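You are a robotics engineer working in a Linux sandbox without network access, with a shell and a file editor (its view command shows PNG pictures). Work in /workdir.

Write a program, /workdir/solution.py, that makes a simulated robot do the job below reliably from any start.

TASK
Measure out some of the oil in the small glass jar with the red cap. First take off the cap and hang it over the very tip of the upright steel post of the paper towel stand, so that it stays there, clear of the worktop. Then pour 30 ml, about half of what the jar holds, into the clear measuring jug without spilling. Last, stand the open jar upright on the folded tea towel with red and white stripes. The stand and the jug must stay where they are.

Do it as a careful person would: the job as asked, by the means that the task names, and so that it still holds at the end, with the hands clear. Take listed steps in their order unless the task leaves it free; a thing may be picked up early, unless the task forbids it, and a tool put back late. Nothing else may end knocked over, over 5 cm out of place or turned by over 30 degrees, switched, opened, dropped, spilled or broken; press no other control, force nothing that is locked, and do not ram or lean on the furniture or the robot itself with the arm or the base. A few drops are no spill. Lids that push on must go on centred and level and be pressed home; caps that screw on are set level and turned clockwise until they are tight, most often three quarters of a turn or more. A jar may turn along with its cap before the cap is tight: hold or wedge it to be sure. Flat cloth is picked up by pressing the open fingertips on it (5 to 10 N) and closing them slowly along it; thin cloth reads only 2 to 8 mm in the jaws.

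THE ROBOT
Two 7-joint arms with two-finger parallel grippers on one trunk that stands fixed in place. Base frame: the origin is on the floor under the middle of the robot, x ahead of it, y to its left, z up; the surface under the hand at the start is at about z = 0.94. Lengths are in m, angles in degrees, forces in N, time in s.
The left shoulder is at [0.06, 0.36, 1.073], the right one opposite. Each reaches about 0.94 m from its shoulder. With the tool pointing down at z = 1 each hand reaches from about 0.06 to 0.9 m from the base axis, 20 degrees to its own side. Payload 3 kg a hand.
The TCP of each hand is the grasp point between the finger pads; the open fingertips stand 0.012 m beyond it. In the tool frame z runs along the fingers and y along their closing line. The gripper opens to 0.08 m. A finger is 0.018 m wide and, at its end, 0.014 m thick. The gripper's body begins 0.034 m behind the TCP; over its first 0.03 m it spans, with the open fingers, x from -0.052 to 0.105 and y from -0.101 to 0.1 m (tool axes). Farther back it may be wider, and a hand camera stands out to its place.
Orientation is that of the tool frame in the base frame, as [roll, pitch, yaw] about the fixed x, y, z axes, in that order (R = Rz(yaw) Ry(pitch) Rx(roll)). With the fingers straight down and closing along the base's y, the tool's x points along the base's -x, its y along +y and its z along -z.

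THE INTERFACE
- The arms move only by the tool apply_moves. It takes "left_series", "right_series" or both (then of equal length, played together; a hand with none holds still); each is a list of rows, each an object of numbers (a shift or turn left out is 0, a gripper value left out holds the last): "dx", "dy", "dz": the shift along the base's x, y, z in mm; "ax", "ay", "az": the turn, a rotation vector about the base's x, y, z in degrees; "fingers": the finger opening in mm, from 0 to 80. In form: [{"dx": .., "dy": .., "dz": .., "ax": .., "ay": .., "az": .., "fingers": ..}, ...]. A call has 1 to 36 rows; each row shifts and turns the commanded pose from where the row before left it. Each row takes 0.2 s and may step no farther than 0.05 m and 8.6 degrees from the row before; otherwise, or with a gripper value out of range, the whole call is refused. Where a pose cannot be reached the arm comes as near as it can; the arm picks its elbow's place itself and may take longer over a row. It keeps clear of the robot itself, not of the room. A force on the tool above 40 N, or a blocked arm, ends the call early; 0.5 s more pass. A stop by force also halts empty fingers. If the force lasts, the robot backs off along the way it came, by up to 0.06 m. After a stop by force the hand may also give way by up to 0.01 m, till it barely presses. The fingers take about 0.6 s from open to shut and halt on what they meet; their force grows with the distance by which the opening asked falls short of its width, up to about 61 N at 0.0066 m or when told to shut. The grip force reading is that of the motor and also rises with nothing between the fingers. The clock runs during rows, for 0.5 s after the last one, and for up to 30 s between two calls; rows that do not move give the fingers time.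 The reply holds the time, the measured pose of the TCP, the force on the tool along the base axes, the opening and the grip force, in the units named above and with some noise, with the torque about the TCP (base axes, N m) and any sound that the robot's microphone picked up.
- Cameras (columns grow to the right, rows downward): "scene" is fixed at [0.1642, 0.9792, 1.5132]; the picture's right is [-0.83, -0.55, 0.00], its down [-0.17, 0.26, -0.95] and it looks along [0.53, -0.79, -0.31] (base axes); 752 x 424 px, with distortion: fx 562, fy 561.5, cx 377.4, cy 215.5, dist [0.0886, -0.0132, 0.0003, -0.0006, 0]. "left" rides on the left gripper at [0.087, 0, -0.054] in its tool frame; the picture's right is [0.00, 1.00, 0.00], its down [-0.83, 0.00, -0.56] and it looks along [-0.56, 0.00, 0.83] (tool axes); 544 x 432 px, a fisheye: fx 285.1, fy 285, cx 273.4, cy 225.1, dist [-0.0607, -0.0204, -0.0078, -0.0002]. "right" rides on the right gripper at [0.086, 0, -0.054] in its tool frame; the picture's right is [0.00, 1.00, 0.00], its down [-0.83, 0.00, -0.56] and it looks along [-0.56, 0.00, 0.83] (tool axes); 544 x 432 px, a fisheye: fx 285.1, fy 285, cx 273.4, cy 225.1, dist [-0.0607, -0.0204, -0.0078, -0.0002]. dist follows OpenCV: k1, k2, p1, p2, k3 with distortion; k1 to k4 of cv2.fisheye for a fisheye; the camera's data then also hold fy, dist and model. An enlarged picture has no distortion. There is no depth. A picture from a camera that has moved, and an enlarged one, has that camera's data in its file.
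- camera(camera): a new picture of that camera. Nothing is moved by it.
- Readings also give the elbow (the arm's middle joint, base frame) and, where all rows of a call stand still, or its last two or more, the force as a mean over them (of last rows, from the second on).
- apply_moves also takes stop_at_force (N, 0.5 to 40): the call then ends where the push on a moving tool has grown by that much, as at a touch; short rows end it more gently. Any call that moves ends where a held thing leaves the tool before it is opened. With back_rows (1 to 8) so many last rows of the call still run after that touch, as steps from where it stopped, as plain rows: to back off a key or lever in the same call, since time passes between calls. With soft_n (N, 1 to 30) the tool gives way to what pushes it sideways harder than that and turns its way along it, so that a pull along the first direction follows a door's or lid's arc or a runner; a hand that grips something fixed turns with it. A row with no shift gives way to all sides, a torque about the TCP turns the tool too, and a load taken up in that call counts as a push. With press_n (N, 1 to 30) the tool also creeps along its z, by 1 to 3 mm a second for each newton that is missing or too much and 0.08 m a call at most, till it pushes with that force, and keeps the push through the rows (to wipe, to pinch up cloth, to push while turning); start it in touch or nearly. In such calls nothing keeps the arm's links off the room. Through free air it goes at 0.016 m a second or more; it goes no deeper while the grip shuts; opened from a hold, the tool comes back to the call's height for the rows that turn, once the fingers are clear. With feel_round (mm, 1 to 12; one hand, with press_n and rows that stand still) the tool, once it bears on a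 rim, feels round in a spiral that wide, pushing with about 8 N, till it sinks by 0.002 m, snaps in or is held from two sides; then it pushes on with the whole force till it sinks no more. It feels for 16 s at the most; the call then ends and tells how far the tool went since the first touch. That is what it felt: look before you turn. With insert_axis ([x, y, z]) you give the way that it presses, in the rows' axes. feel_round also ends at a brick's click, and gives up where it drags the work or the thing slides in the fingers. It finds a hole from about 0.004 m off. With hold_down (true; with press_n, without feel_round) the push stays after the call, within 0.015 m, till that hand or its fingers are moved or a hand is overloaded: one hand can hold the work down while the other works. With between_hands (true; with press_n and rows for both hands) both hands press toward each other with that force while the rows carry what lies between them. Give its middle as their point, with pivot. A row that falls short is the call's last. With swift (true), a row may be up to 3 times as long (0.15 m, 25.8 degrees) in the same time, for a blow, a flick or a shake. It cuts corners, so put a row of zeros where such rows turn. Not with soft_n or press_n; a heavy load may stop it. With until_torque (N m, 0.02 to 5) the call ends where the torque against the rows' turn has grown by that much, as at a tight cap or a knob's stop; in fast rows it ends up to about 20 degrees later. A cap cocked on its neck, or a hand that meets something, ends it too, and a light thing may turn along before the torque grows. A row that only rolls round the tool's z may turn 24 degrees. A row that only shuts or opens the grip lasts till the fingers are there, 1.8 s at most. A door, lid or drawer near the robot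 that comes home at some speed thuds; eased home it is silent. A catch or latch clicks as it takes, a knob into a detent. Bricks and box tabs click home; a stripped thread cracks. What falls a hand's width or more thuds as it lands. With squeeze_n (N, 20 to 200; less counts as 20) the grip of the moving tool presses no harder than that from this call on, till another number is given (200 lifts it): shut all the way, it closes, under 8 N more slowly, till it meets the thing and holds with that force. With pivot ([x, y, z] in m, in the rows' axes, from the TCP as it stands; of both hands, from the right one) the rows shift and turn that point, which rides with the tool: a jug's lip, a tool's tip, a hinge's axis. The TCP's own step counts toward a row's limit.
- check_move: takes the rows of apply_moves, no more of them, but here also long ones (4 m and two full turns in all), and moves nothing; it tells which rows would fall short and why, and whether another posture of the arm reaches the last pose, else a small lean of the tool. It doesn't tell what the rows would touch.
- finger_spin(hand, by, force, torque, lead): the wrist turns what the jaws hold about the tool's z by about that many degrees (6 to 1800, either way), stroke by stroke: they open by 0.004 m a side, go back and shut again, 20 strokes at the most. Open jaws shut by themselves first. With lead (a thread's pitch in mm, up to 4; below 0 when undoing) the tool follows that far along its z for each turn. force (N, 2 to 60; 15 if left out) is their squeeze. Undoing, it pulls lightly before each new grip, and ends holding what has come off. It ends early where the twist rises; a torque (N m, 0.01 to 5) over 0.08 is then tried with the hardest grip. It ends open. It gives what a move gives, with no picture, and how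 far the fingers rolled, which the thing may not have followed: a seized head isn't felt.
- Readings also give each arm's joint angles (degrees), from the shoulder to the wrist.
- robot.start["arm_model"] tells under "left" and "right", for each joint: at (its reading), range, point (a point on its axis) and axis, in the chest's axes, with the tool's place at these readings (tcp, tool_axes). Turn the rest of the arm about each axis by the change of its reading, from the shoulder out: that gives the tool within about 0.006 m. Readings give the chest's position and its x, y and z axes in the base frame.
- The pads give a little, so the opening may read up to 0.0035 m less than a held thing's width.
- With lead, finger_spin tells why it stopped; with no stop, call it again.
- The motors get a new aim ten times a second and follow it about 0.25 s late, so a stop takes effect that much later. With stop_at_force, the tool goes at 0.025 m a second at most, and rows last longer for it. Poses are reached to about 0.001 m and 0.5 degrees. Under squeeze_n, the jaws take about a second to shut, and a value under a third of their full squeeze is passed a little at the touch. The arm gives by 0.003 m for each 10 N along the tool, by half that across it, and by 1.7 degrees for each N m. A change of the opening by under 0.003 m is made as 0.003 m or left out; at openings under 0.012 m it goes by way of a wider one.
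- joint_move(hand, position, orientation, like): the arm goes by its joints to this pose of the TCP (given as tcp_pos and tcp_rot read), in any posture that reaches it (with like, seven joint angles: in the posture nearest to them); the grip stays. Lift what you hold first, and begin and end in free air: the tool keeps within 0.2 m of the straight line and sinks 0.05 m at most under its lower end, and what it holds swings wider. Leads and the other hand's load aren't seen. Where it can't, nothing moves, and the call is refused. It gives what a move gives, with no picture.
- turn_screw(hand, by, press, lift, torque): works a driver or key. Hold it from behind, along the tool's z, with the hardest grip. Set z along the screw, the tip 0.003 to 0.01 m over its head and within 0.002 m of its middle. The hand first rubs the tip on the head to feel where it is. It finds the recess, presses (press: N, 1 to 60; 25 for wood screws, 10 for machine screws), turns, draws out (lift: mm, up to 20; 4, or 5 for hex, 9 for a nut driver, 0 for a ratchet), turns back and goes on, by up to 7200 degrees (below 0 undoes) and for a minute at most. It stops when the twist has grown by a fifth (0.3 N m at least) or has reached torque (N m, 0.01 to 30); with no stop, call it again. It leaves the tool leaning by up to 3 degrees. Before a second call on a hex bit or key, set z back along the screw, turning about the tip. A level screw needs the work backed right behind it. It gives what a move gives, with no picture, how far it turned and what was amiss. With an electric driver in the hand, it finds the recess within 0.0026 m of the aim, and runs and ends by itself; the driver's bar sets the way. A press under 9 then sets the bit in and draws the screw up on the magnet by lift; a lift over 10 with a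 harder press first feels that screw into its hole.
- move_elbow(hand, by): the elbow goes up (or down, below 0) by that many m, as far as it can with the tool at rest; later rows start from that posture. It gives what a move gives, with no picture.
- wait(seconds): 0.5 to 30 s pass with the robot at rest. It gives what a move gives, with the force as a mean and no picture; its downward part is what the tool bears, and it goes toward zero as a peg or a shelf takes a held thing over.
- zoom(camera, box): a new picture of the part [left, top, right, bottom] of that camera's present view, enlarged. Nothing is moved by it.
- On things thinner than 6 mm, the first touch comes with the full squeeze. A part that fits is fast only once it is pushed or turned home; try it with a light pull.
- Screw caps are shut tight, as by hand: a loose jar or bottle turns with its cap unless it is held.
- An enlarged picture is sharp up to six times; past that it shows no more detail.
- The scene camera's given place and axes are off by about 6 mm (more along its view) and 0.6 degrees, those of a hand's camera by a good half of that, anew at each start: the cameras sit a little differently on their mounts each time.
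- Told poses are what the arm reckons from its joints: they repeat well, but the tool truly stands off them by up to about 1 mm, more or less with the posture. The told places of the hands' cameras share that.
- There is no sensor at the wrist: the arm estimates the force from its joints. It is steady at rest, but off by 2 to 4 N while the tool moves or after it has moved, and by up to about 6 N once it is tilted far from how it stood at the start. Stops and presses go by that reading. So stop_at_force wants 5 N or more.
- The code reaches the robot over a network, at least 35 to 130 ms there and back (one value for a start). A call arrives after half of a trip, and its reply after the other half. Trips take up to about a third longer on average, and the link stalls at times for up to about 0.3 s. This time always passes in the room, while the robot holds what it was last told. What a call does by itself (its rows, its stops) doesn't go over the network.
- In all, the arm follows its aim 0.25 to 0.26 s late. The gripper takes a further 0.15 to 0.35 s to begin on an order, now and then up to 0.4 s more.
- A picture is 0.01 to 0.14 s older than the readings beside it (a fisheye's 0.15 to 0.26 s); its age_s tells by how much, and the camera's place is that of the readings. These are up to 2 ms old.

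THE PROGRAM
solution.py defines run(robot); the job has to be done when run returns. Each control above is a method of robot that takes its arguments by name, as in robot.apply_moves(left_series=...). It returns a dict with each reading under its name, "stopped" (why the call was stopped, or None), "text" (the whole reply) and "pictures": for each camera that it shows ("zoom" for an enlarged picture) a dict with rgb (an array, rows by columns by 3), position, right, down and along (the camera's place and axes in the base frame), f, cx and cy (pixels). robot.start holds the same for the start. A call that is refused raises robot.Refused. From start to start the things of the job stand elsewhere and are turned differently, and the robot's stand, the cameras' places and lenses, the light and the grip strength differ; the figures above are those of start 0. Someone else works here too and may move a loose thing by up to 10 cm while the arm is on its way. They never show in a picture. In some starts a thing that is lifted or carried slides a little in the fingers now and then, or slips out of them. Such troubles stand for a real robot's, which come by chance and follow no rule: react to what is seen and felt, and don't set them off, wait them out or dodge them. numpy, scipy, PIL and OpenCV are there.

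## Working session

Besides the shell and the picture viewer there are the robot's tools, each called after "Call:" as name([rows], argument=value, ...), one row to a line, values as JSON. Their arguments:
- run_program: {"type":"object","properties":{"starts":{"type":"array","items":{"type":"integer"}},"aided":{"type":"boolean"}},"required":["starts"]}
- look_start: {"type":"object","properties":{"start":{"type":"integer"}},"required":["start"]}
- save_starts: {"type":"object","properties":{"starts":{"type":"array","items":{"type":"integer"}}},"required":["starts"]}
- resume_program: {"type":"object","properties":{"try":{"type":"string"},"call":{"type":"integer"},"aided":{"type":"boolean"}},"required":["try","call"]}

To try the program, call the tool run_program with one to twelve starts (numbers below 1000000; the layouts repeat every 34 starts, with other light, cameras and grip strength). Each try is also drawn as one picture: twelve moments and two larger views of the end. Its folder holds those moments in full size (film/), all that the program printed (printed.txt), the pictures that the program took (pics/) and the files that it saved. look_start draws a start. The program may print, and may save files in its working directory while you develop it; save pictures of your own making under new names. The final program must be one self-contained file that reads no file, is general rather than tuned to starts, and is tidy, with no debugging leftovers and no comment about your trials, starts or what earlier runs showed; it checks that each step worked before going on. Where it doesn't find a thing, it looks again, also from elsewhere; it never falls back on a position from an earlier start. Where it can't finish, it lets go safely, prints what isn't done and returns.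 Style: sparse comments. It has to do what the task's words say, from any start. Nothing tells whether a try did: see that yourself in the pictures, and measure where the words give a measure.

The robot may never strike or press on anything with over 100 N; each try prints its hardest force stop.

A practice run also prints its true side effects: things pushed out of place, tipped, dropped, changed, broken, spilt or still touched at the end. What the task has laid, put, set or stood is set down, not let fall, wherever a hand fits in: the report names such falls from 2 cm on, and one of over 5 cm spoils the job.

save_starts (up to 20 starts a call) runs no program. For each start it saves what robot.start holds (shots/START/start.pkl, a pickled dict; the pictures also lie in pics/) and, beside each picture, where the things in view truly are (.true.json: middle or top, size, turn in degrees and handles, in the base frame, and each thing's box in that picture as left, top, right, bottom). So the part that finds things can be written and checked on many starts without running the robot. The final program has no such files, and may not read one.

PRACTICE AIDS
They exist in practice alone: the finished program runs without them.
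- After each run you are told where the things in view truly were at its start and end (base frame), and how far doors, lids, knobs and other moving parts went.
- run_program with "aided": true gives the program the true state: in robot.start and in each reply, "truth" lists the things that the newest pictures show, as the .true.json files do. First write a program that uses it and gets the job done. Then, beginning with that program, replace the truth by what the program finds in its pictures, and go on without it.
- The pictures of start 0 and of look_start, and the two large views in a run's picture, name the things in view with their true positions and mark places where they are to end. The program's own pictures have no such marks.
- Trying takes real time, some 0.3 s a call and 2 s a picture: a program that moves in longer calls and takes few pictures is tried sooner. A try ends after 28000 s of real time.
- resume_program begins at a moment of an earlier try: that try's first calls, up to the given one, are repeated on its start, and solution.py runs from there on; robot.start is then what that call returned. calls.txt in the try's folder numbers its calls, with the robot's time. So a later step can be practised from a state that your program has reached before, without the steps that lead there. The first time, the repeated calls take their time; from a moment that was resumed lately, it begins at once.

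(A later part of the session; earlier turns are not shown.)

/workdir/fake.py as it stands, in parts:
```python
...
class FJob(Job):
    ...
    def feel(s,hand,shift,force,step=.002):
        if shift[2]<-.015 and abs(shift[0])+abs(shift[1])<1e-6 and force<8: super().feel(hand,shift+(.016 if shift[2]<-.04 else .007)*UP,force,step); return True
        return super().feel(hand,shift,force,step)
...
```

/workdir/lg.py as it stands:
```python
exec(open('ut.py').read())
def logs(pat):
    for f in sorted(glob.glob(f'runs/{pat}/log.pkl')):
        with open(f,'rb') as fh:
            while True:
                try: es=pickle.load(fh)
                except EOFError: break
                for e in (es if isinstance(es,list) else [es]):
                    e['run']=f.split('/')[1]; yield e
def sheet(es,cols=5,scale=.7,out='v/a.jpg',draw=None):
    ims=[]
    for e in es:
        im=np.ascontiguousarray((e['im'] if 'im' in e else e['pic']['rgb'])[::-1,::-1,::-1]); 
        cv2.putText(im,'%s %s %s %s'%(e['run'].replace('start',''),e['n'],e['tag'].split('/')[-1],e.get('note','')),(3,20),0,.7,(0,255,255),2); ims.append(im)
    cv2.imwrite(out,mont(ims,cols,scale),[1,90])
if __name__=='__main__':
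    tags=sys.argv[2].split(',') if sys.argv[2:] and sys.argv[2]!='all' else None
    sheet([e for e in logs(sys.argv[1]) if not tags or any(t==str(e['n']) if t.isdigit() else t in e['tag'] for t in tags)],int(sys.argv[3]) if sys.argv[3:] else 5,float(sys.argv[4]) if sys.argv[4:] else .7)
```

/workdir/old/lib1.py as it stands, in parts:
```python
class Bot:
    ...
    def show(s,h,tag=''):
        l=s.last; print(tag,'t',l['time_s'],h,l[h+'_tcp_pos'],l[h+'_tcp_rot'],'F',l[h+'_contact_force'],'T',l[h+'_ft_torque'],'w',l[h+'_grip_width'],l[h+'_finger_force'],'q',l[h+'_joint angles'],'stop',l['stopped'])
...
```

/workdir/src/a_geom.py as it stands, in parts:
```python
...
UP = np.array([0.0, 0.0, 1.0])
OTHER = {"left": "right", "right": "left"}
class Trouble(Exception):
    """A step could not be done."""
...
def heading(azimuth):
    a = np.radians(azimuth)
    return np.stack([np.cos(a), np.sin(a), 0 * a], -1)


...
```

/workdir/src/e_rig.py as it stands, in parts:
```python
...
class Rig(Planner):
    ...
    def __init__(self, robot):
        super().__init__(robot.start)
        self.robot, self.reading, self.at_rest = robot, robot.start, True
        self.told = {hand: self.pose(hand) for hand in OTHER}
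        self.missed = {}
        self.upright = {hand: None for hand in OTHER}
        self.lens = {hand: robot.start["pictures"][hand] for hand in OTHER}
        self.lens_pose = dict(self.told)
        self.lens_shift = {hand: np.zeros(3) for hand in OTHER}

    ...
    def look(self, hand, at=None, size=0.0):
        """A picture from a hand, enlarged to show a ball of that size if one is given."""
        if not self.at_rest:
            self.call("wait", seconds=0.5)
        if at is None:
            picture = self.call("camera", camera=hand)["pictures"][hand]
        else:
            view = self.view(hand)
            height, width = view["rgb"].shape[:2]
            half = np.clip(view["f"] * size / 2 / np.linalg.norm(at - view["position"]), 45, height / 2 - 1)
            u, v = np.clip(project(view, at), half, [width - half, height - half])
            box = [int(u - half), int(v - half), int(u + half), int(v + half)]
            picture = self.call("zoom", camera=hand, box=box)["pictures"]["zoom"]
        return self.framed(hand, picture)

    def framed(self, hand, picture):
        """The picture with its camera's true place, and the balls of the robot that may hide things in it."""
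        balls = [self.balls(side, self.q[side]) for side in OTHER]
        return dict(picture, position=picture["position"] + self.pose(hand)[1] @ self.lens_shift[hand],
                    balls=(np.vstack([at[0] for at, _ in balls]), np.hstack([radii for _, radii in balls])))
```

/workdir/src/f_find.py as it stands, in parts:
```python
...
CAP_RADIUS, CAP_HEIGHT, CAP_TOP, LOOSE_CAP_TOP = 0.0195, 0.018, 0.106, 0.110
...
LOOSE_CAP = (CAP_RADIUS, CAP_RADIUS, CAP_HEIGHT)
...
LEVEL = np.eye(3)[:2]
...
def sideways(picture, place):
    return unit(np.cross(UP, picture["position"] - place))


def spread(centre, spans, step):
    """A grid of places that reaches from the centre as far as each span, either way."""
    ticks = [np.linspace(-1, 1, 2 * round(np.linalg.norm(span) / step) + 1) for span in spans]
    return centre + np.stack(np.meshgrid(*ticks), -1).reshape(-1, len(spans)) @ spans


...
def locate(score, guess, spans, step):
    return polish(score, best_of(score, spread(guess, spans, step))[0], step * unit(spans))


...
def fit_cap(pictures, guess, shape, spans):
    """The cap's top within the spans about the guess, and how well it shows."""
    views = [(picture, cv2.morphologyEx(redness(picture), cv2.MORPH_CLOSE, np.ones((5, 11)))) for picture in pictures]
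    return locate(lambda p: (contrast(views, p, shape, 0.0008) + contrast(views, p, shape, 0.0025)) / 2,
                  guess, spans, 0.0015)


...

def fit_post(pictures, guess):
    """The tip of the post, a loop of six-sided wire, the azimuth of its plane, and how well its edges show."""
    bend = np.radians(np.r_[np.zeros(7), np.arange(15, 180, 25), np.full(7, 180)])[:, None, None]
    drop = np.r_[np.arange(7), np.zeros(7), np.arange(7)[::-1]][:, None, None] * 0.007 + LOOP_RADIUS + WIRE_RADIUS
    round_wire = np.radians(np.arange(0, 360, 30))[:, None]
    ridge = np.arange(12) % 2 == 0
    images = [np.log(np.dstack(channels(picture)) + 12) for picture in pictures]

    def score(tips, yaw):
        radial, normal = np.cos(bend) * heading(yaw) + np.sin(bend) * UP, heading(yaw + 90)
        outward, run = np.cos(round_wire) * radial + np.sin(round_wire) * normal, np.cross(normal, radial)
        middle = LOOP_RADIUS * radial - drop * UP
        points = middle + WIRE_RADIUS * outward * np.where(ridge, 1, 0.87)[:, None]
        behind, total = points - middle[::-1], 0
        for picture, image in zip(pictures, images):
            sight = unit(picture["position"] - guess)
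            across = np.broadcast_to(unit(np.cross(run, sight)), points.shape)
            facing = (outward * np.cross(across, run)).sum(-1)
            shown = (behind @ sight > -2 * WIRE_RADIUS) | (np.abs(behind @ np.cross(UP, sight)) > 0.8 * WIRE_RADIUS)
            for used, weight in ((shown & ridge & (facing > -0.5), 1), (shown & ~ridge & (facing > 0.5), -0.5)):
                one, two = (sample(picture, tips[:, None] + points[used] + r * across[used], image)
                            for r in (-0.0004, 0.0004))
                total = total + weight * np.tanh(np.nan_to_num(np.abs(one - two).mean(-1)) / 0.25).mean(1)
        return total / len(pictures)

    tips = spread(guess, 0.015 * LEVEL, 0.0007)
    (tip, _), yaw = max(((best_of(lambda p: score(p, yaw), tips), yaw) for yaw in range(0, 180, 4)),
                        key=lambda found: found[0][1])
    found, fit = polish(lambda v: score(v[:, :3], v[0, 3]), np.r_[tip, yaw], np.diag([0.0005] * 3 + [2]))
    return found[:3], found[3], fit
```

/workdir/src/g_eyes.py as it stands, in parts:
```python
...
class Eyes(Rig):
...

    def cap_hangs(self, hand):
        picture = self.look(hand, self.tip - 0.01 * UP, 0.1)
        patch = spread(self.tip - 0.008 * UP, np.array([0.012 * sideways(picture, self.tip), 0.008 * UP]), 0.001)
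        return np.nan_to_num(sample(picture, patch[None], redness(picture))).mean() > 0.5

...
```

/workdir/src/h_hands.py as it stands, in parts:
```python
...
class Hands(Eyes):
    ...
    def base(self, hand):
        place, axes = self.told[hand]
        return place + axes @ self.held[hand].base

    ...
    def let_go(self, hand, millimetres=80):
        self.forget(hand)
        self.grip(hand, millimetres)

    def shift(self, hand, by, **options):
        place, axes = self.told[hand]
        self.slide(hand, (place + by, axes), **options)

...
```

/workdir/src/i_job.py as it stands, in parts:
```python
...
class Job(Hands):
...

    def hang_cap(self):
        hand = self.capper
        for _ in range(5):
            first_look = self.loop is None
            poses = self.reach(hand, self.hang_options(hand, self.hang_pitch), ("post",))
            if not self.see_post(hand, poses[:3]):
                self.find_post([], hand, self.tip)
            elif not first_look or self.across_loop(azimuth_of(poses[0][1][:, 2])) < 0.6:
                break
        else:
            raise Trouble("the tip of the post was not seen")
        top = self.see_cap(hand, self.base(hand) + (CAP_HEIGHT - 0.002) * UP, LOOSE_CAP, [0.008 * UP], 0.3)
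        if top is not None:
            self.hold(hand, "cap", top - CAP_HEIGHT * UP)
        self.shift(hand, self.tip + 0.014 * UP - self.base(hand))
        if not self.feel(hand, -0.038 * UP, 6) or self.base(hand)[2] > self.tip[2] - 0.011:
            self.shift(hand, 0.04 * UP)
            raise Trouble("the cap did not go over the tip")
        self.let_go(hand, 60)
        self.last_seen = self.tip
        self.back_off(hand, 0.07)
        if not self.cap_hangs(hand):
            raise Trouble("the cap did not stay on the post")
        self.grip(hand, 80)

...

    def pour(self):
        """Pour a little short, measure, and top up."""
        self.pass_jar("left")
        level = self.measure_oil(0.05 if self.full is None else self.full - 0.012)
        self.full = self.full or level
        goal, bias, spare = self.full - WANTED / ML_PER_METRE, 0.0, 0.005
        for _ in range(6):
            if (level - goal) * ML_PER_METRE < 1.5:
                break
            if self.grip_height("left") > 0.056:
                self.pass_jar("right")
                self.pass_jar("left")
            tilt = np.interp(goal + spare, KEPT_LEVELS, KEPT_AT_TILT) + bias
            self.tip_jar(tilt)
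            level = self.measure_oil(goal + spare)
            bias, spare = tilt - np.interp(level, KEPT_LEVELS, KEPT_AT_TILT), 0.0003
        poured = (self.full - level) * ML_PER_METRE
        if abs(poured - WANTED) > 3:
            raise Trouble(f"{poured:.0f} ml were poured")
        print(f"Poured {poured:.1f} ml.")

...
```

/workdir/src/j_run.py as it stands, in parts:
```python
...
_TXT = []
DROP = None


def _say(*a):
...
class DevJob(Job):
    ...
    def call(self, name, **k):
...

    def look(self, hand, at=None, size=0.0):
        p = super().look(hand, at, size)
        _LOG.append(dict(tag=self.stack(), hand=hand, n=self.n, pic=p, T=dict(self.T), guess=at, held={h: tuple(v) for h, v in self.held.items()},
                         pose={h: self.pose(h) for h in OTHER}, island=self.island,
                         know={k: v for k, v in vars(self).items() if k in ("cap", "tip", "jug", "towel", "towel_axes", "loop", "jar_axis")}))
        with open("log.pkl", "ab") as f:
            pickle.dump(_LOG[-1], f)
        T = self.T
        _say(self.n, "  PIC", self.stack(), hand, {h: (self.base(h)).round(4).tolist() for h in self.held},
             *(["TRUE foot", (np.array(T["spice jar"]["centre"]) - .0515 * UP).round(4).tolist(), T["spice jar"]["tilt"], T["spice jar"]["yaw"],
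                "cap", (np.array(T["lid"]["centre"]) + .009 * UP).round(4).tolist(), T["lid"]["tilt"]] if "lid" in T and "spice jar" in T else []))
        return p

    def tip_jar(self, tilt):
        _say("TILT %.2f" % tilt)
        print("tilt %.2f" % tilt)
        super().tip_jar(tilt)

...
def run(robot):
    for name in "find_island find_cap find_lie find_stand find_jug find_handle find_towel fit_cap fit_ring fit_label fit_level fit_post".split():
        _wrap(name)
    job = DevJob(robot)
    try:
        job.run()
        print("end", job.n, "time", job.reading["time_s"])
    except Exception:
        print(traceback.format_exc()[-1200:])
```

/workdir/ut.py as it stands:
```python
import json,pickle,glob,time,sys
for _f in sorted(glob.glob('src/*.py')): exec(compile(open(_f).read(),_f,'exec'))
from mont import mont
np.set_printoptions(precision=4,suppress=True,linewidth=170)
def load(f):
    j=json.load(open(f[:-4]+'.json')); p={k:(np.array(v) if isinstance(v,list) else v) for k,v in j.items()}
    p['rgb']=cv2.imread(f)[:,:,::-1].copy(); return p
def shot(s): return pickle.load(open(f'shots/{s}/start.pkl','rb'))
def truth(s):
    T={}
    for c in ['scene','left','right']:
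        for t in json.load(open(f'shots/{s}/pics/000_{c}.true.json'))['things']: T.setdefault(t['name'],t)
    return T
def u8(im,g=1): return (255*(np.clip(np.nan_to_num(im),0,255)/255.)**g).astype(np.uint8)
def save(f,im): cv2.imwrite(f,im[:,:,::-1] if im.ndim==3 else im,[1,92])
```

View /workdir/runs/015_start50/film.png

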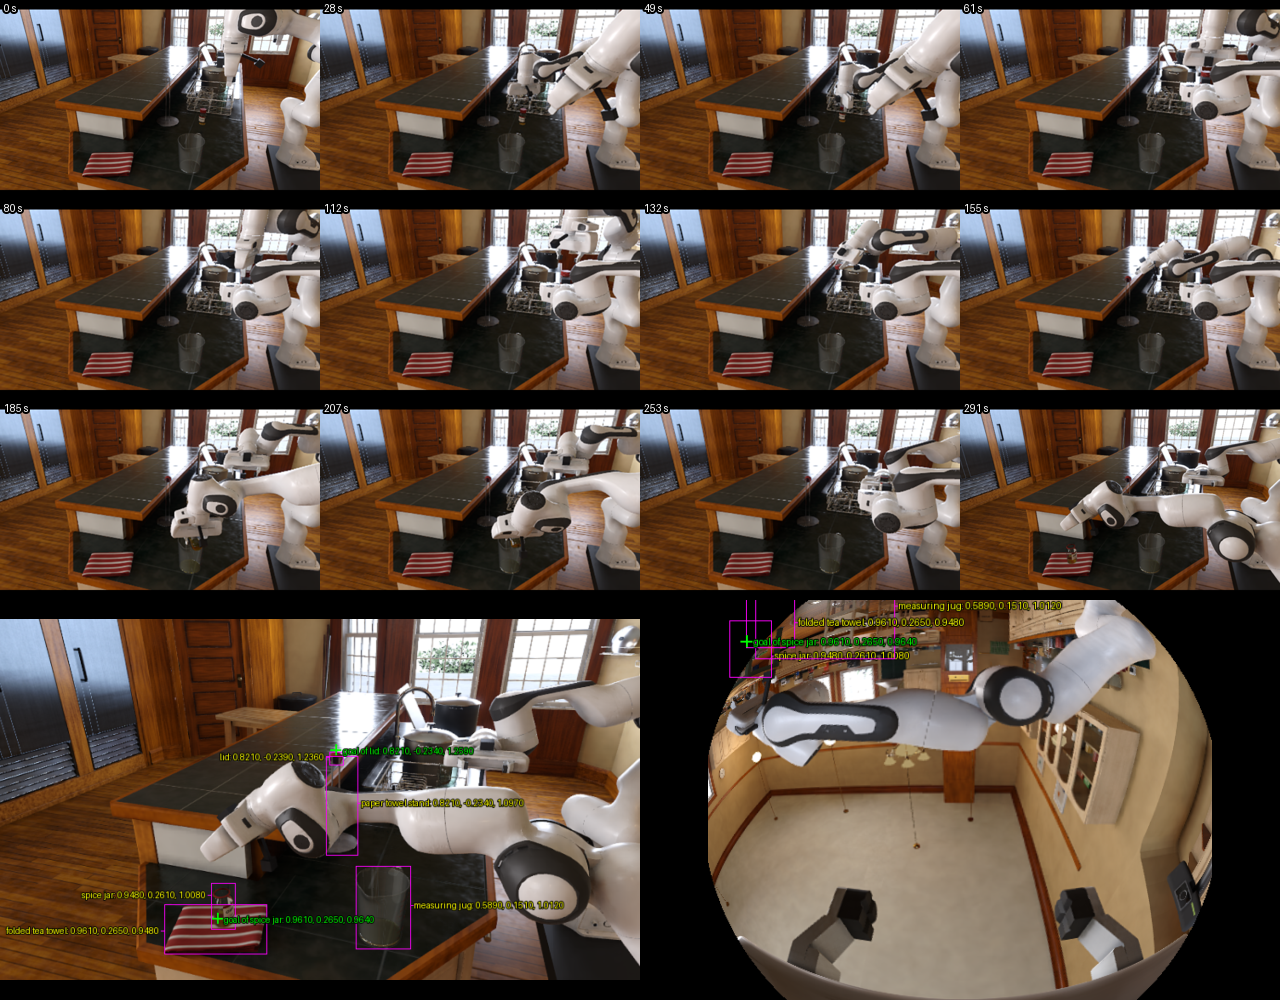

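View /workdir/v/a.jpg

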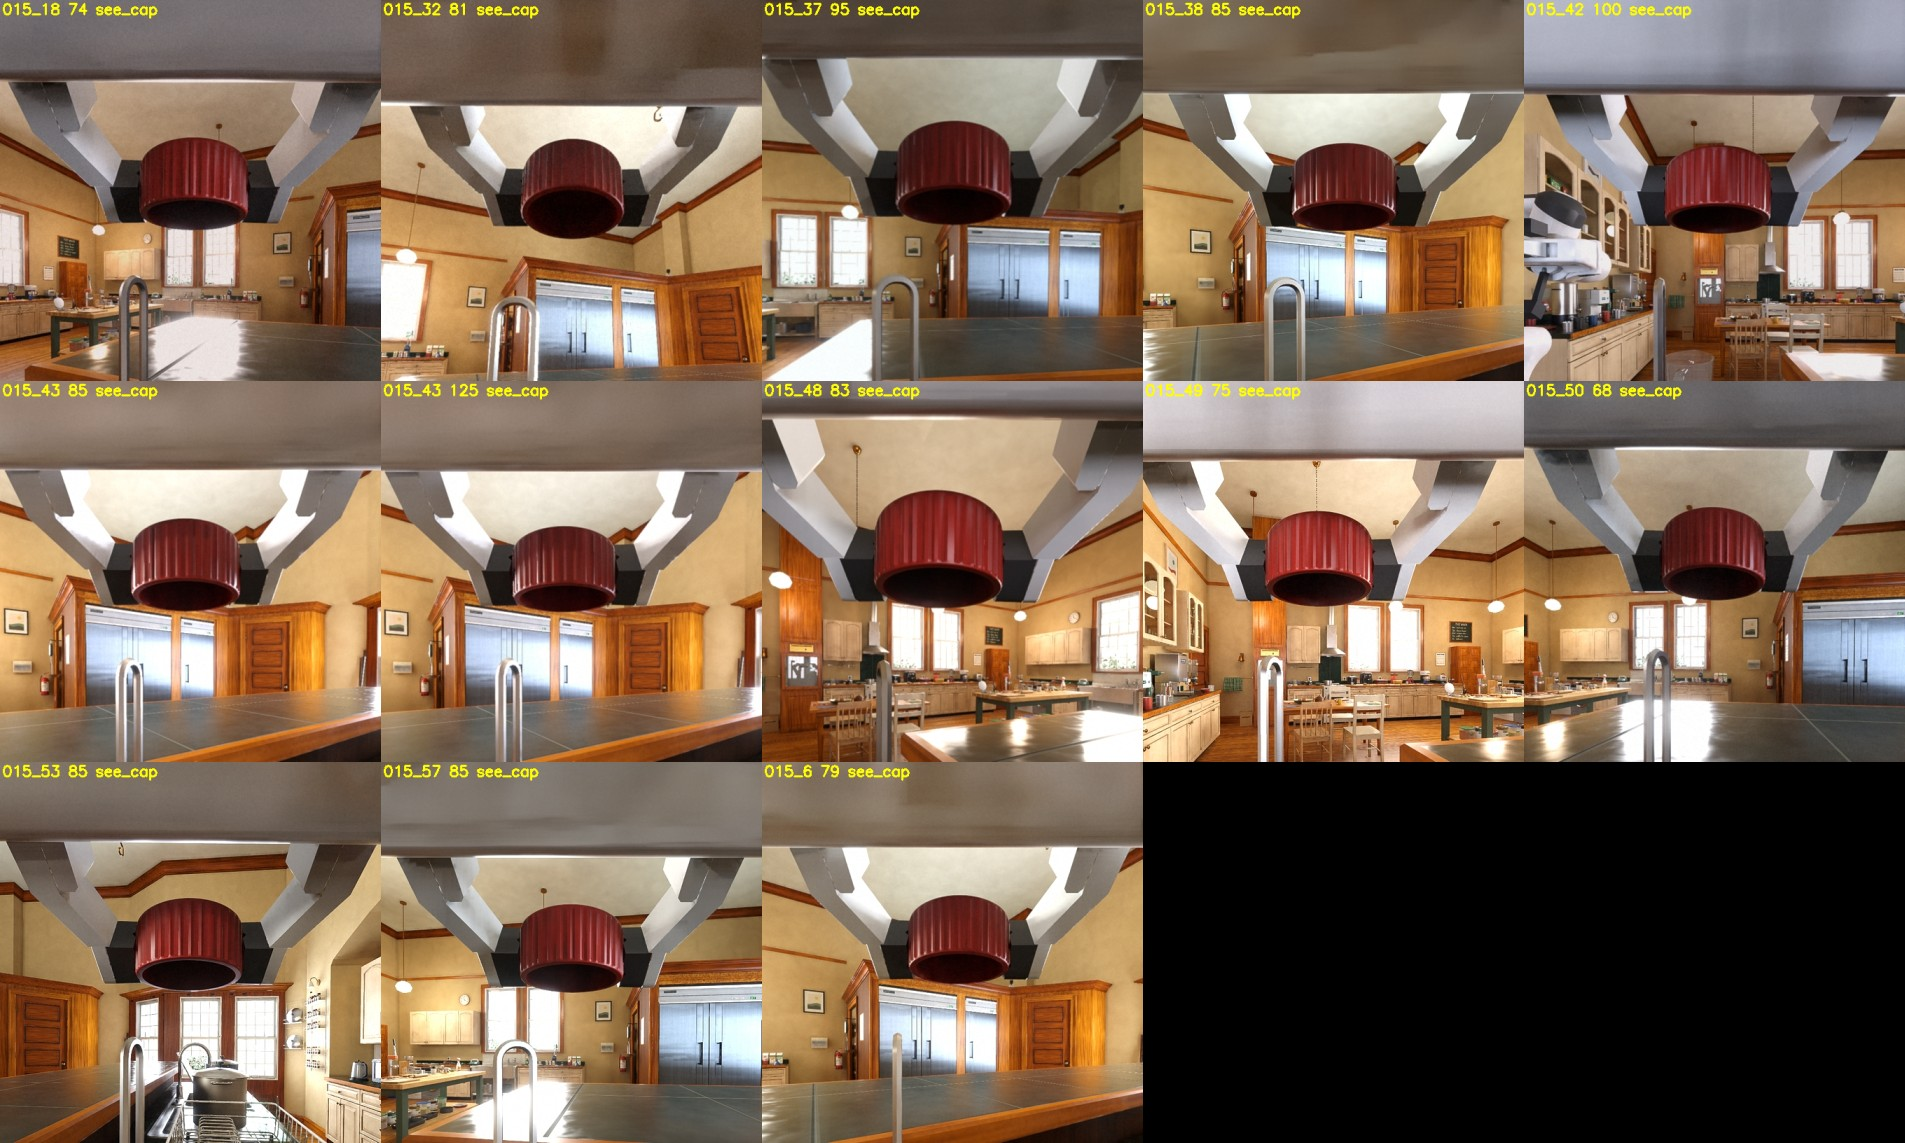

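```bash
cd /workdir; cp -r src old/src_015; python3 - <<'E'
import re
def sub(f,a,b):
    s=open(f).read(); assert s.count(a)==1,(f,a,s.count(a)); open(f,'w').write(s.replace(a,b))
sub('src/e_rig.py','''        self.lens = {hand: robot.start["pictures"][hand] for hand in OTHER}
''','''        self.lens = robot.start["pictures"]
''')
sub('src/e_rig.py','''    def look(self, hand, at=None, size=0.0):
        """A picture from a hand, enlarged to show a ball of that size if one is given."""
        if not self.at_rest:
            self.call("wait", seconds=0.5)
        if at is None:
            picture = self.call("camera", camera=hand)["pictures"][hand]
        else:
            view = self.view(hand)
''','''    def look(self, camera, at=None, size=0.0):
        """A picture, enlarged to show a ball of that size if one is given."""
        if not self.at_rest:
            self.call("wait", seconds=0.5)
        if at is None:
            picture = self.call("camera", camera=camera)["pictures"][camera]
        else:
            view = self.view(camera) if camera in OTHER else self.lens[camera]
''')
sub('src/e_rig.py','''            picture = self.call("zoom", camera=hand, box=box)["pictures"]["zoom"]
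        return self.framed(hand, picture)
''','''            picture = self.call("zoom", camera=camera, box=box)["pictures"]["zoom"]
        return self.framed(camera, picture) if camera in OTHER else picture
''')
sub('src/f_find.py','''def fit_post(pictures, guess):
    """The tip of the post, a loop of six-sided wire, the azimuth of its plane, and how well its edges show."""
''','''def loop_score(pictures, guess):
    """A measure of how well the edges of the post, a loop of six-sided wire, show for tips and an azimuth."""
''')
sub('src/f_find.py','''        return total / len(pictures)

    tips = spread(guess, 0.015 * LEVEL, 0.0007)
''','''        return total / len(pictures)

    return score


def fit_post(pictures, guess):
    """The tip of the post, the azimuth of its loop's plane, and how well it shows."""
    score, tips = loop_score(pictures, guess), spread(guess, 0.015 * LEVEL, 0.0007)
''')
s=open('src/f_find.py').read()
s+='''

def fit_offset(picture, top, tip, loop, doubt):
    """How far the post's tip is beside the middle of the cap in a picture, along which way, and how well both show."""
    side = sideways(picture, tip)
    seen, shown = fit_cap([picture], top, LOOSE_CAP, doubt * np.array([side, UP]))
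    score = loop_score([picture], tip)
    found, fit = locate(lambda p: score(p, loop), tip + seen - top, np.array([0.007 * side]), 0.0003)
    return (found - seen) @ side, side, min(shown, fit)
'''
open('src/f_find.py','w').write(s)
sub('src/g_eyes.py','''    def cap_hangs(self, hand):''','''    def off_tip(self, hand, top):
        """The level shift that puts the held cap over the tip. Errors of a camera's place cancel within a picture."""
        terms, values = list(0.15 * LEVEL), [0, 0]
        for camera, doubt, weight in ((hand, 0.008, 1), ("scene", 0.045, 0.0)):
            offset, side, fit = fit_offset(self.look(camera, self.tip, 0.1), top, self.tip, self.loop, doubt)
            if fit > 0.4:
                terms.append(weight * side)
                values.append(weight * offset)
        return np.linalg.lstsq(terms, values, rcond=None)[0]

    def cap_hangs(self, hand):''')
sub('src/i_job.py','''        self.shift(hand, self.tip + 0.014 * UP - self.base(hand))
        if not self.feel(hand, -0.038 * UP, 6) or self.base(hand)[2] > self.tip[2] - 0.011:
            self.shift(hand, 0.04 * UP)
            raise Trouble("the cap did not go over the tip")
        self.let_go(hand, 60)
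''','''        self.shift(hand, self.tip + 0.014 * UP - self.base(hand))
        self.balance_cap()
        self.let_go(hand, 60)
''')
sub('src/i_job.py','''    def hang_cap(self):
''','''    def balance_cap(self):
        """Lower the cap until it bears on the tip with its very middle."""
        hand, borne = self.capper, False
        for _ in range(5):
            off = self.off_tip(hand, self.base(hand) + CAP_HEIGHT * UP)
            if borne and abs(off @ heading(self.loop + 90)) < 0.0003:
                break
            self.shift(hand, off + 0.006 * borne * UP)
            if not self.feel(hand, (self.tip[2] - 0.024 - self.base(hand)[2]) * UP, 6):
                raise Trouble("the cap did not meet the tip")
            borne = self.base(hand)[2] < self.tip[2] - 0.011
            if not borne:
                self.shift(hand, (self.tip[2] + 0.01 - self.base(hand)[2]) * UP)
        if not borne:
            raise Trouble("the cap did not go over the tip")

    def hang_cap(self):
''')
sub('src/j_run.py','fit_level fit_post"','fit_level fit_post fit_offset"')
sub('src/j_run.py','''DROP = None
''','''DROP = None
STOP = "pour"
''')
sub('src/j_run.py','''    def tip_jar(self, tilt):''','''    def pour(self):
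        if STOP == "pour":
            raise KeyError("dev stop")
        super().pour()

    def tip_jar(self, tilt):''')
sub('src/j_run.py','''    except Exception:
''','''    except KeyError as e:
        print("KeyError", e)
    except Exception:
''')
E
sh mk.sh; sed -n 1,200p fake.py
```

```text
1753 solution.py
import glob,os
exec(open('ut.py').read())
F=pickle.load(open('isl.pkl','rb'))
exec(open('old/fakerobot.py').read())
def jugaxis(T):
    c=np.array(T['measuring jug']['centre']); return c-.012*unit((np.array(T['measuring jug']['handles'][0])-c)*[1,1,0])
class FJob(Job):
    def shut_on(s,hand,radius,squeeze=200): s.robot.want=2*radius-.001; return super().shut_on(hand,radius,squeeze)
    def feel(s,hand,shift,force,step=.002):
        if shift[2]<-.015 and abs(shift[0])+abs(shift[1])<1e-6 and force<8: super().feel(hand,shift+(.016 if shift[2]<-.04 else .007)*UP,force,step); return True
        return super().feel(hand,shift,force,step)
    def choose(s,hand,options,meeting=(),seeds=24):
        b=super().choose(hand,options,meeting,seeds)
        f=sys._getframe(1)
        if f.f_code.co_name=='reach': f=f.f_back
        s.trace.append('%s:%s'%(f.f_code.co_name[:7],'-' if b is None else '%.1f/%d'%(b[0],b[3]*1000)))
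        return b
    def centre_cap(s,hand,second): s.slide(hand,second); return True
    def measure_oil(s,e): s.e=e; return super().measure_oil(e)
    def cap_hangs(s,h): s.trace.append('across%.2f'%s.across_loop(azimuth_of(s.told[h][1][:,2]))); return True
    def draw_back(s): s.trace.append('TROUBLE[%s]'%sys._getframe(1).f_locals.get('reason')); super().draw_back()
def mock(n,j,noise):
    T=truth(n); g=globals(); r=np.random.default_rng(n+int(noise*1e4)); e=lambda: np.r_[r.normal(0,noise,2),0]
    tip=np.r_[T['paper towel stand']['centre'][:2],1.254]+e(); jug=np.r_[jugaxis(T)[:2],1.085]+e(); cap=np.r_[T['lid']['centre'][:2],1.046]+e(); tw=np.r_[T['folded tea towel']['centre'][:2],.954]+e()
    g['find_island']=lambda p:((np.array([F[n][0],F[n][1],0]),turn(UP,np.degrees(F[n][2]))),1)
    g['find_cap']=lambda *a,**k:((cap-.011*UP,UP),1); g['find_stand']=lambda *a:(tip,1); g['find_jug']=lambda *a:(jug,1)
    hd=unit((np.array(T['measuring jug']['handles'][0])-jugaxis(T))*[1,1,0]); g['find_handle']=lambda *a:[turn(UP,d)@hd for d in (-5,0,5)]
    g['find_towel']=lambda *a:((tw,turn(UP,T['folded tea towel']['yaw'])),1)
    g['fit_cap']=lambda p,guess,shape,sp:(guess+(.004*UP if len(sp)==1 and shape==SHUT_CAP else 0),1); g['fit_ring']=lambda p,f:(f.copy(),1); g['fit_post']=lambda p,t:(t,T['paper towel stand']['yaw']+float(os.environ.get('LOOP',0)),1)
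    g['fit_label']=lambda p,f:(j.robot.label(j),f,1)
    def lev(p,f,lo,hi): p['position']=f+(j.e-.012)*UP; return j.e,1
    g['fit_level']=lev
if __name__=='__main__':
  import os
  for n in (map(int,sys.argv[1:]) if sys.argv[1:] else range(34)):
    r=Fake(n); j=FJob(r); j.trace=[]; t0=time.time(); mock(n,j,float(os.environ.get('NOISE',0)))
    try: j.run(); res='ok'
    except Trouble as e: res='FAIL '+str(e)
    print(n,j.capper,res,r.calls,'%.0fs cpu %.0f'%(r.t,time.time()-t0),' '.join(j.trace),flush=True)
```

```bash
cd /workdir; cat old/fakerobot.py | head -60; sed -i "s/    def centre_cap(s,hand,second)/    def off_tip(s,h,t): return np.zeros(3)\n    def centre_cap(s,hand,second)/" fake.py; timeout 300 python3 fake.py 3 6; cat > t8.py <<'E'
exec(open('tv.py').read())
for e in logs('015_start4[23]'):
    if e['tag'].endswith('hang_cap/see_cap'):
        h=e['hand']; P,R=e['pose'][h]; top=P+R@e['held'][h][1]+CAP_HEIGHT*UP
        t0=time.time(); print(fit_offset(e['pic'],top,e['know']['tip'],e['know']['loop'],.008),time.time()-t0)
        t0=time.time(); print(fit_offset(e['pic'],top,e['know']['tip'],e['know']['loop'],.045),time.time()-t0)
terms, values = list(0.15 * LEVEL), [0, 0]
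terms.append(np.array([.6,.8,0])); values.append(.002); print(np.linalg.lstsq(terms, values, rcond=None)[0])
E
python3 t8.py
```

```text
class Fake:
    fake=True
    class Refused(Exception): pass
    def __init__(s,n):
        s.start=dict(shot(n)); s.n=n
        s.arms={h:Arm(s.start,h) for h in OTHER}; s.q={h:np.radians(s.start[h+'_joint angles']) for h in OTHER}
        s.cmd={h:tuple(x[0] for x in s.arms[h].pose(s.q[h])) for h in OTHER}; s.w={h:.08 for h in OTHER}; s.calls=0; s.lab=None; s.t=0
    def label(s,job):
        az=azimuth_of(job.told[job.capper][1][:,1])
        if s.lab is None: s.lab=s.n*77-az
        return s.lab+az
    def reply(s,stopped=None):
        s.calls+=1; r={'stopped':stopped,'text':'','time_s':0,'pictures':{'left':s.start['pictures']['left'],'right':s.start['pictures']['right'],'zoom':s.start['pictures']['left']}}
        for h in OTHER:
            p,R=(x[0] for x in s.arms[h].pose(s.q[h]))
            with warnings.catch_warnings():
                warnings.simplefilter('ignore'); e=Rotation.from_matrix(R).as_euler('xyz',degrees=True)
            r.update({h+'_tcp_pos':p,h+'_tcp_rot':e,h+'_joint angles':np.degrees(s.q[h]),h+'_grip_width':s.w[h]})
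        return r
    def apply_moves(s,left_series=None,right_series=None,**k):
        h='left' if left_series else 'right'
        for row in left_series or right_series:
            d=np.array([row.get(k,0) for k in ROW_KEYS]); assert np.linalg.norm(d[:3])<50 and np.linalg.norm(d[3:])<8.6
            s.cmd[h]=(s.cmd[h][0]+d[:3]/1000,Rotation.from_rotvec(np.radians(d[3:])).as_matrix()@s.cmd[h][1])
            s.q[h]=s.arms[h].solve(s.cmd[h],s.q[h],20)[0][0]; s.t+=.2
            if 'fingers' in row: s.w[h]=max(row['fingers']/1000,s.want)
        s.t+=.6
        return s.reply()
    want=.038
    def joint_move(s,hand,position,orientation,like):
        s.t+=1+np.abs(np.radians(like)-s.q[hand]).max()*1.5
        s.q[hand]=np.radians(like); s.cmd[hand]=tuple(x[0] for x in s.arms[hand].pose(s.q[hand])); return s.reply()
    def wait(s,**k): return s.reply()
    camera=zoom=finger_spin=wait
Poured 29.6 ml.
3 right ok 154 201s cpu 11 look_ov:0.1/193 prepare:1.8/12 park:0.3/157 grip_fr:1.3/17 present:0.2/183 stand_b:0.6/29 present:0.4/79 stand_b:0.1/34 unscrew:0.6/32 take_ca:0.1/96 take_ca:0.3/64 hang_ca:1.8/12 hang_ca:3.3/12 across0.74 measure:0.2/50 tip_jar:0.1/67 show_ja:0.2/122 measure:0.0/51 tip_jar:0.1/67 show_ja:0.1/117 measure:0.0/50 stand_b:0.2/58 towel_p:0.6/36 towel_p:0.7/47 towel_p:1.0/36 take_ne:0.2/75 stand_j:0.5/36
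Poured 29.6 ml.
6 left ok 153 213s cpu 13 look_ov:0.3/141 prepare:- prepare:- prepare:1.8/12 park:0.4/156 grip_fr:1.4/18 present:0.2/185 stand_b:0.4/50 unscrew:0.1/50 take_ca:0.1/84 take_ca:0.4/76 hang_ca:1.8/12 across0.21 stand_b:0.5/58 measure:0.2/50 tip_jar:0.8/67 show_ja:0.3/122 measure:0.0/50 tip_jar:0.8/67 show_ja:0.3/116 measure:0.0/49 stand_b:0.2/58 towel_p:0.7/37 towel_p:0.7/41 towel_p:0.9/32 take_ne:0.2/73 stand_j:0.7/37
(np.float64(-0.022370326528086716), array([ 0.9661,  0.258 , -0.    ]), np.float64(0.5844146609306335)) 0.06223630905151367
(np.float64(-0.0216069433759128), array([ 0.9661,  0.258 , -0.    ]), np.float64(0.5842252373695374)) 0.24148273468017578
(np.float64(-0.021884760651152656), array([-0.3511, -0.9363,  0.    ]), np.float64(0.6059320569038391)) 0.05495333671569824
(np.float64(-0.021880073151152663), array([-0.3511, -0.9363,  0.    ]), np.float64(0.606375515460968)) 0.23754405975341797
(np.float64(-0.021584104890655296), array([-0.352, -0.936,  0.   ]), np.float64(0.6720182299613953)) 0.05100202560424805
(np.float64(-0.021640354890655345), array([-0.352, -0.936,  0.   ]), np.float64(0.67229825258255)) 0.2285785675048828
[0.0012 0.0016 0.    ]
```

Call:
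run_program(starts=[71,72,76,77,82,84,87,100,91,83,74,86], aided=true)

```text
start 71: the program ran to its end; ended at 210 s after 113 calls; force stops 0; side effects: spice is still touched; picture: runs/016_start71/film.png
truly, at the start (base frame, m): spice jar middle [0.533, -0.196, 0.991], turned -66.0 degrees; lid middle [0.533, -0.196, 1.037], turned -66.0 degrees; paper towel stand middle [0.805, -0.069, 1.097], turned 115.0 degrees; measuring jug middle [0.646, 0.171, 1.012], turned -87.0 degrees; folded tea towel middle [0.905, 0.173, 0.948], turned -179.0 degrees
truly, at the end (base frame, m): spice jar middle [0.399, -0.001, 1.317], turned 166.0 degrees; lid middle [0.805, -0.07, 1.246], turned 57.0 degrees; paper towel stand middle [0.805, -0.069, 1.097], turned 115.0 degrees; measuring jug middle [0.646, 0.171, 1.012], turned -87.0 degrees; folded tea towel middle [0.905, 0.173, 0.948], turned -179.0 degrees
truly, parts that move: dishwasher program dial turns from 0 (shut) to 240 (open) degrees: 0 at the start, 0 to 0 on the way, 0 at the end
KeyError 'dev stop'

start 72: the program ran to its end; ended at 183 s after 99 calls; force stops 0; side effects: spice is still touched; picture: runs/016_start72/film.png
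truly, at the start (base frame, m): spice jar middle [0.517, -0.116, 0.991], turned -54.0 degrees; lid middle [0.517, -0.116, 1.037], turned -54.0 degrees; paper towel stand middle [0.672, -0.192, 1.097], turned 106.0 degrees; measuring jug middle [0.571, 0.119, 1.012], turned 29.0 degrees; folded tea towel middle [0.9, 0.122, 0.948], turned -103.0 degrees
truly, at the end (base frame, m): spice jar middle [0.399, -0.002, 1.314], turned -166.0 degrees; lid middle [0.672, -0.191, 1.246], turned 60.0 degrees; paper towel stand middle [0.672, -0.192, 1.097], turned 106.0 degrees; measuring jug middle [0.571, 0.119, 1.012], turned 29.0 degrees; folded tea towel middle [0.9, 0.122, 0.948], turned -103.0 degrees
KeyError 'dev stop'

start 76: the program ran to its end; ended at 219 s after 125 calls; force stops 0; side effects: spice is still touched; picture: runs/016_start76/film.png
truly, at the start (base frame, m): spice jar middle [0.441, -0.089, 0.991], turned 45.0 degrees; lid middle [0.441, -0.089, 1.037], turned 45.0 degrees; paper towel stand middle [0.671, -0.161, 1.097], turned -81.0 degrees; measuring jug middle [0.632, 0.228, 1.012], turned -95.0 degrees; folded tea towel middle [0.859, 0.184, 0.948], turned 65.0 degrees
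truly, at the end (base frame, m): spice jar middle [0.4, 0.001, 1.313], turned -175.0 degrees; lid middle [0.671, -0.163, 1.246], turned 149.0 degrees; paper towel stand middle [0.671, -0.161, 1.097], turned -81.0 degrees; measuring jug middle [0.632, 0.228, 1.012], turned -95.0 degrees; folded tea towel middle [0.859, 0.184, 0.948], turned 65.0 degrees; drinking glass middle [0.447, -0.48, 1.022], turned 180.0 degrees
KeyError 'dev stop'

start 77: the program ran to its end; ended at 210 s after 117 calls; force stops 0; side effects: spice is still touched; picture: runs/016_start77/film.png
truly, at the start (base frame, m): spice jar middle [0.642, -0.063, 0.991], turned -93.0 degrees; lid middle [0.642, -0.063, 1.037], turned -93.0 degrees; paper towel stand middle [0.813, -0.215, 1.097], turned -46.0 degrees; measuring jug middle [0.665, 0.217, 1.012], turned 12.0 degrees; folded tea towel middle [0.963, 0.245, 0.948], turned -20.0 degrees
truly, at the end (base frame, m): spice jar middle [0.4, -0.002, 1.316], turned -165.0 degrees; lid middle [0.812, -0.214, 1.246], turned 54.0 degrees; paper towel stand middle [0.813, -0.215, 1.097], turned -46.0 degrees; measuring jug middle [0.665, 0.217, 1.012], turned 12.0 degrees; folded tea towel middle [0.963, 0.245, 0.948], turned -20.0 degrees; drinking glass middle [0.547, -0.43, 1.022], turned 180.0 degrees
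KeyError 'dev stop'

start 82: the program ran to its end; ended at 183 s after 98 calls; force stops 0; side effects: spice is still touched; picture: runs/016_start82/film.png
truly, at the start (base frame, m): spice jar middle [0.556, -0.219, 0.991], turned 135.0 degrees; lid middle [0.556, -0.219, 1.037], turned 135.0 degrees; paper towel stand middle [0.718, -0.165, 1.097], turned -96.0 degrees; measuring jug middle [0.525, 0.083, 1.012], turned 79.0 degrees; folded tea towel middle [0.95, 0.264, 0.948], turned -142.0 degrees
truly, at the end (base frame, m): spice jar middle [0.401, 0.002, 1.315], turned 169.0 degrees; lid middle [0.713, -0.165, 1.236], turned 74.0 degrees; paper towel stand middle [0.718, -0.165, 1.097], turned -96.0 degrees; measuring jug middle [0.525, 0.083, 1.012], turned 79.0 degrees; folded tea towel middle [0.95, 0.264, 0.948], turned -142.0 degrees
KeyError 'dev stop'

start 84: the program ran to its end; ended at 158 s after 81 calls; force stops 0; side effects: spice is still touched; picture: runs/016_start84/film.png
truly, at the start (base frame, m): spice jar middle [0.597, -0.275, 0.991], turned 144.0 degrees; lid middle [0.597, -0.275, 1.037], turned 144.0 degrees; paper towel stand middle [0.821, -0.234, 1.097], turned -3.0 degrees; measuring jug middle [0.589, 0.151, 1.012], turned -104.0 degrees; folded tea towel middle [0.96, 0.265, 0.948], turned -71.0 degrees
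truly, at the end (base frame, m): spice jar middle [0.399, -0.001, 1.316], turned 165.0 degrees; lid middle [0.819, -0.234, 1.246], turned 44.0 degrees; paper towel stand middle [0.821, -0.234, 1.097], turned -3.0 degrees; measuring jug middle [0.589, 0.151, 1.012], turned -104.0 degrees; folded tea towel middle [0.96, 0.265, 0.948], turned -71.0 degrees
KeyError 'dev stop'

start 87: the program ran to its end; ended at 187 s after 99 calls; force stops 0; side effects: spice is still touched; picture: runs/016_start87/film.png
truly, at the start (base frame, m): spice jar middle [0.532, 0.021, 0.991], turned -10.0 degrees; lid middle [0.532, 0.021, 1.037], turned -10.0 degrees; paper towel stand middle [0.598, 0.406, 1.097], turned 129.0 degrees; measuring jug middle [0.388, 0.489, 1.012], turned 118.0 degrees; folded tea towel middle [0.486, 0.791, 0.948], turned 96.0 degrees
truly, at the end (base frame, m): spice jar middle [0.4, 0.001, 1.317], turned -124.0 degrees; lid middle [0.597, 0.407, 1.246], turned -111.0 degrees; paper towel stand middle [0.598, 0.406, 1.097], turned 129.0 degrees; measuring jug middle [0.388, 0.489, 1.012], turned 118.0 degrees; folded tea towel middle [0.486, 0.791, 0.948], turned 96.0 degrees; drinking glass middle [0.69, 0.012, 1.022], turned -135.0 degrees
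truly, parts that move: dishwasher program dial turns from 0 (shut) to 240 (open) degrees: 0 at the start, 0 to 0 on the way, 0 at the end
KeyError 'dev stop'

start 100: the program ran to its end; ended at 184 s after 99 calls; force stops 0; side effects: spice is still touched; picture: runs/016_start100/film.png
truly, at the start (base frame, m): spice jar middle [0.718, -0.264, 0.991], turned 135.0 degrees; lid middle [0.718, -0.264, 1.037], turned 135.0 degrees; paper towel stand middle [0.892, -0.011, 1.097], turned -69.0 degrees; measuring jug middle [0.623, -0.056, 1.012], turned -66.0 degrees; folded tea towel middle [0.737, 0.258, 0.948], turned -156.0 degrees
truly, at the end (base frame, m): spice jar middle [0.399, 0.0, 1.315], turned 172.0 degrees; lid middle [0.893, -0.011, 1.246], turned 80.0 degrees; paper towel stand middle [0.892, -0.011, 1.097], turned -69.0 degrees; measuring jug middle [0.623, -0.056, 1.012], turned -66.0 degrees; folded tea towel middle [0.737, 0.258, 0.948], turned -156.0 degrees
truly, parts that move: dishwasher program dial turns from 0 (shut) to 240 (open) degrees: 0 at the start, 0 to 0 on the way, 0 at the end
KeyError 'dev stop'

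start 91: the program ran to its end; ended at 305 s after 157 calls; force stops 0; side effects: spice is still touched; picture: runs/016_start91/film.png
truly, at the start (base frame, m): spice jar middle [0.483, 0.026, 0.991], turned -93.0 degrees; lid middle [0.483, 0.026, 1.037], turned -93.0 degrees; paper towel stand middle [0.792, -0.054, 1.097], turned 133.0 degrees; measuring jug middle [0.686, 0.167, 1.012], turned 86.0 degrees; folded tea towel middle [0.883, 0.314, 0.948], turned -95.0 degrees
truly, at the end (base frame, m): spice jar middle [0.42, 0.39, 1.383], turned -166.0 degrees; lid middle [0.424, 0.393, 1.437], turned 134.0 degrees; paper towel stand middle [0.792, -0.054, 1.097], turned 133.0 degrees; measuring jug middle [0.686, 0.167, 1.012], turned 86.0 degrees; folded tea towel middle [0.883, 0.314, 0.948], turned -95.0 degrees; drinking glass middle [0.547, -0.43, 1.022], turned 180.0 degrees; drinking glass middle [0.547, -0.52, 1.023], turned 180.0 degrees; wine glass middle [0.547, -0.614, 1.043], turned 180.0 degrees
trouble at call 72 the cap slipped out of the fingers
trouble at call 114 joint_move was refused: it found no way there; nothing moved
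trouble at call 152 the cap was not found
Not done: hanging the cap on the post (the cap was not found).
KeyError 'dev stop'

start 83: the program ran to its end; ended at 123 s after 69 calls; force stops 0; side effects: spice tipped; spice was dropped, not set down; spice/cap was dropped, not set down; picture: runs/016_start83/film.png
truly, at the start (base frame, m): spice jar middle [0.463, 0.0, 0.991], turned 5.0 degrees; lid middle [0.463, 0.0, 1.037], turned 5.0 degrees; paper towel stand middle [0.636, 0.025, 1.097], turned -111.0 degrees; measuring jug middle [0.591, 0.236, 1.012], turned 38.0 degrees; folded tea towel middle [0.867, 0.291, 0.948], turned -130.0 degrees; drinking glass middle [0.447, -0.38, 1.022], turned 180.0 degrees
truly, at the end (base frame, m): spice jar middle [0.578, 0.043, 0.971], turned -79.0 degrees; lid middle [0.624, 0.048, 0.972], turned -79.0 degrees; paper towel stand middle [0.637, 0.025, 1.097], turned -111.0 degrees; measuring jug middle [0.591, 0.236, 1.012], turned 38.0 degrees; folded tea towel middle [0.867, 0.291, 0.948], turned -130.0 degrees; drinking glass middle [0.447, -0.38, 1.022], turned 180.0 degrees; drinking glass middle [0.447, -0.47, 1.023], turned 180.0 degrees; wine glass middle [0.447, -0.564, 1.043], turned 180.0 degrees; dish rack middle [0.53, -0.52, 1.004], turned -90.0 degrees; drinking glass middle [0.447, -0.659, 1.024], turned 180.0 degrees
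truly, parts that move: dishwasher power button slides from 0 (shut) to 2 (open) mm: -0 at the start, -0 to -0 on the way, -0 at the end; dishwasher program dial turns from 0 (shut) to 240 (open) degrees: 0 at the start, 0 to 0 on the way, 0 at the end
trouble at call 18 the jar slipped out of the fingers
trouble at call 31 the fallen jar could not be gripped
trouble at call 45 the fallen jar could not be gripped
trouble at call 61 the fallen jar could not be gripped
Not done: taking off the cap (the fallen jar could not be gripped).
Not done: hanging up the cap, pouring the oil, standing the jar on the towel.
end 68 time 123.0

start 74: the program ran to its end; ended at 229 s after 126 calls; force stops 0; side effects: spice is still touched; picture: runs/016_start74/film.png
truly, at the start (base frame, m): spice jar middle [0.543, 0.214, 0.991], turned -39.0 degrees; lid middle [0.543, 0.214, 1.037], turned -39.0 degrees; paper towel stand middle [0.622, 0.501, 1.097], turned -154.0 degrees; measuring jug middle [0.306, 0.588, 1.012], turned 21.0 degrees; folded tea towel middle [0.532, 0.88, 0.948], turned 177.0 degrees
truly, at the end (base frame, m): spice jar middle [0.4, 0.0, 1.317], turned 172.0 degrees; lid middle [0.622, 0.502, 1.246], turned -124.0 degrees; paper towel stand middle [0.622, 0.501, 1.097], turned -154.0 degrees; measuring jug middle [0.306, 0.588, 1.012], turned 21.0 degrees; folded tea towel middle [0.532, 0.88, 0.948], turned 177.0 degrees; drinking glass middle [0.691, 0.083, 1.022], turned -135.0 degrees; drinking glass middle [0.754, 0.019, 1.023], turned -135.0 degrees
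truly, parts that move: dishwasher program dial turns from 0 (shut) to 240 (open) degrees: 0 at the start, 0 to 0 on the way, 0 at the end
KeyError 'dev stop'

start 86: the program ran to its end; ended at 171 s after 88 calls; force stops 0; side effects: spice is still touched; picture: runs/016_start86/film.png
truly, at the start (base frame, m): spice jar middle [0.576, -0.144, 0.991], turned 115.0 degrees; lid middle [0.576, -0.144, 1.037], turned 115.0 degrees; paper towel stand middle [0.829, -0.043, 1.097], turned 6.0 degrees; measuring jug middle [0.726, 0.298, 1.012], turned -71.0 degrees; folded tea towel middle [0.978, 0.268, 0.948], turned 113.0 degrees
truly, at the end (base frame, m): spice jar middle [0.401, -0.001, 1.315], turned 171.0 degrees; lid middle [0.826, -0.043, 1.247], turned 63.0 degrees; paper towel stand middle [0.829, -0.043, 1.097], turned 6.0 degrees; measuring jug middle [0.726, 0.298, 1.012], turned -71.0 degrees; folded tea towel middle [0.978, 0.268, 0.948], turned 113.0 degrees
truly, parts that move: dishwasher program dial turns from 0 (shut) to 240 (open) degrees: 0 at the start, 0 to 0 on the way, 0 at the end
KeyError 'dev stop'
```

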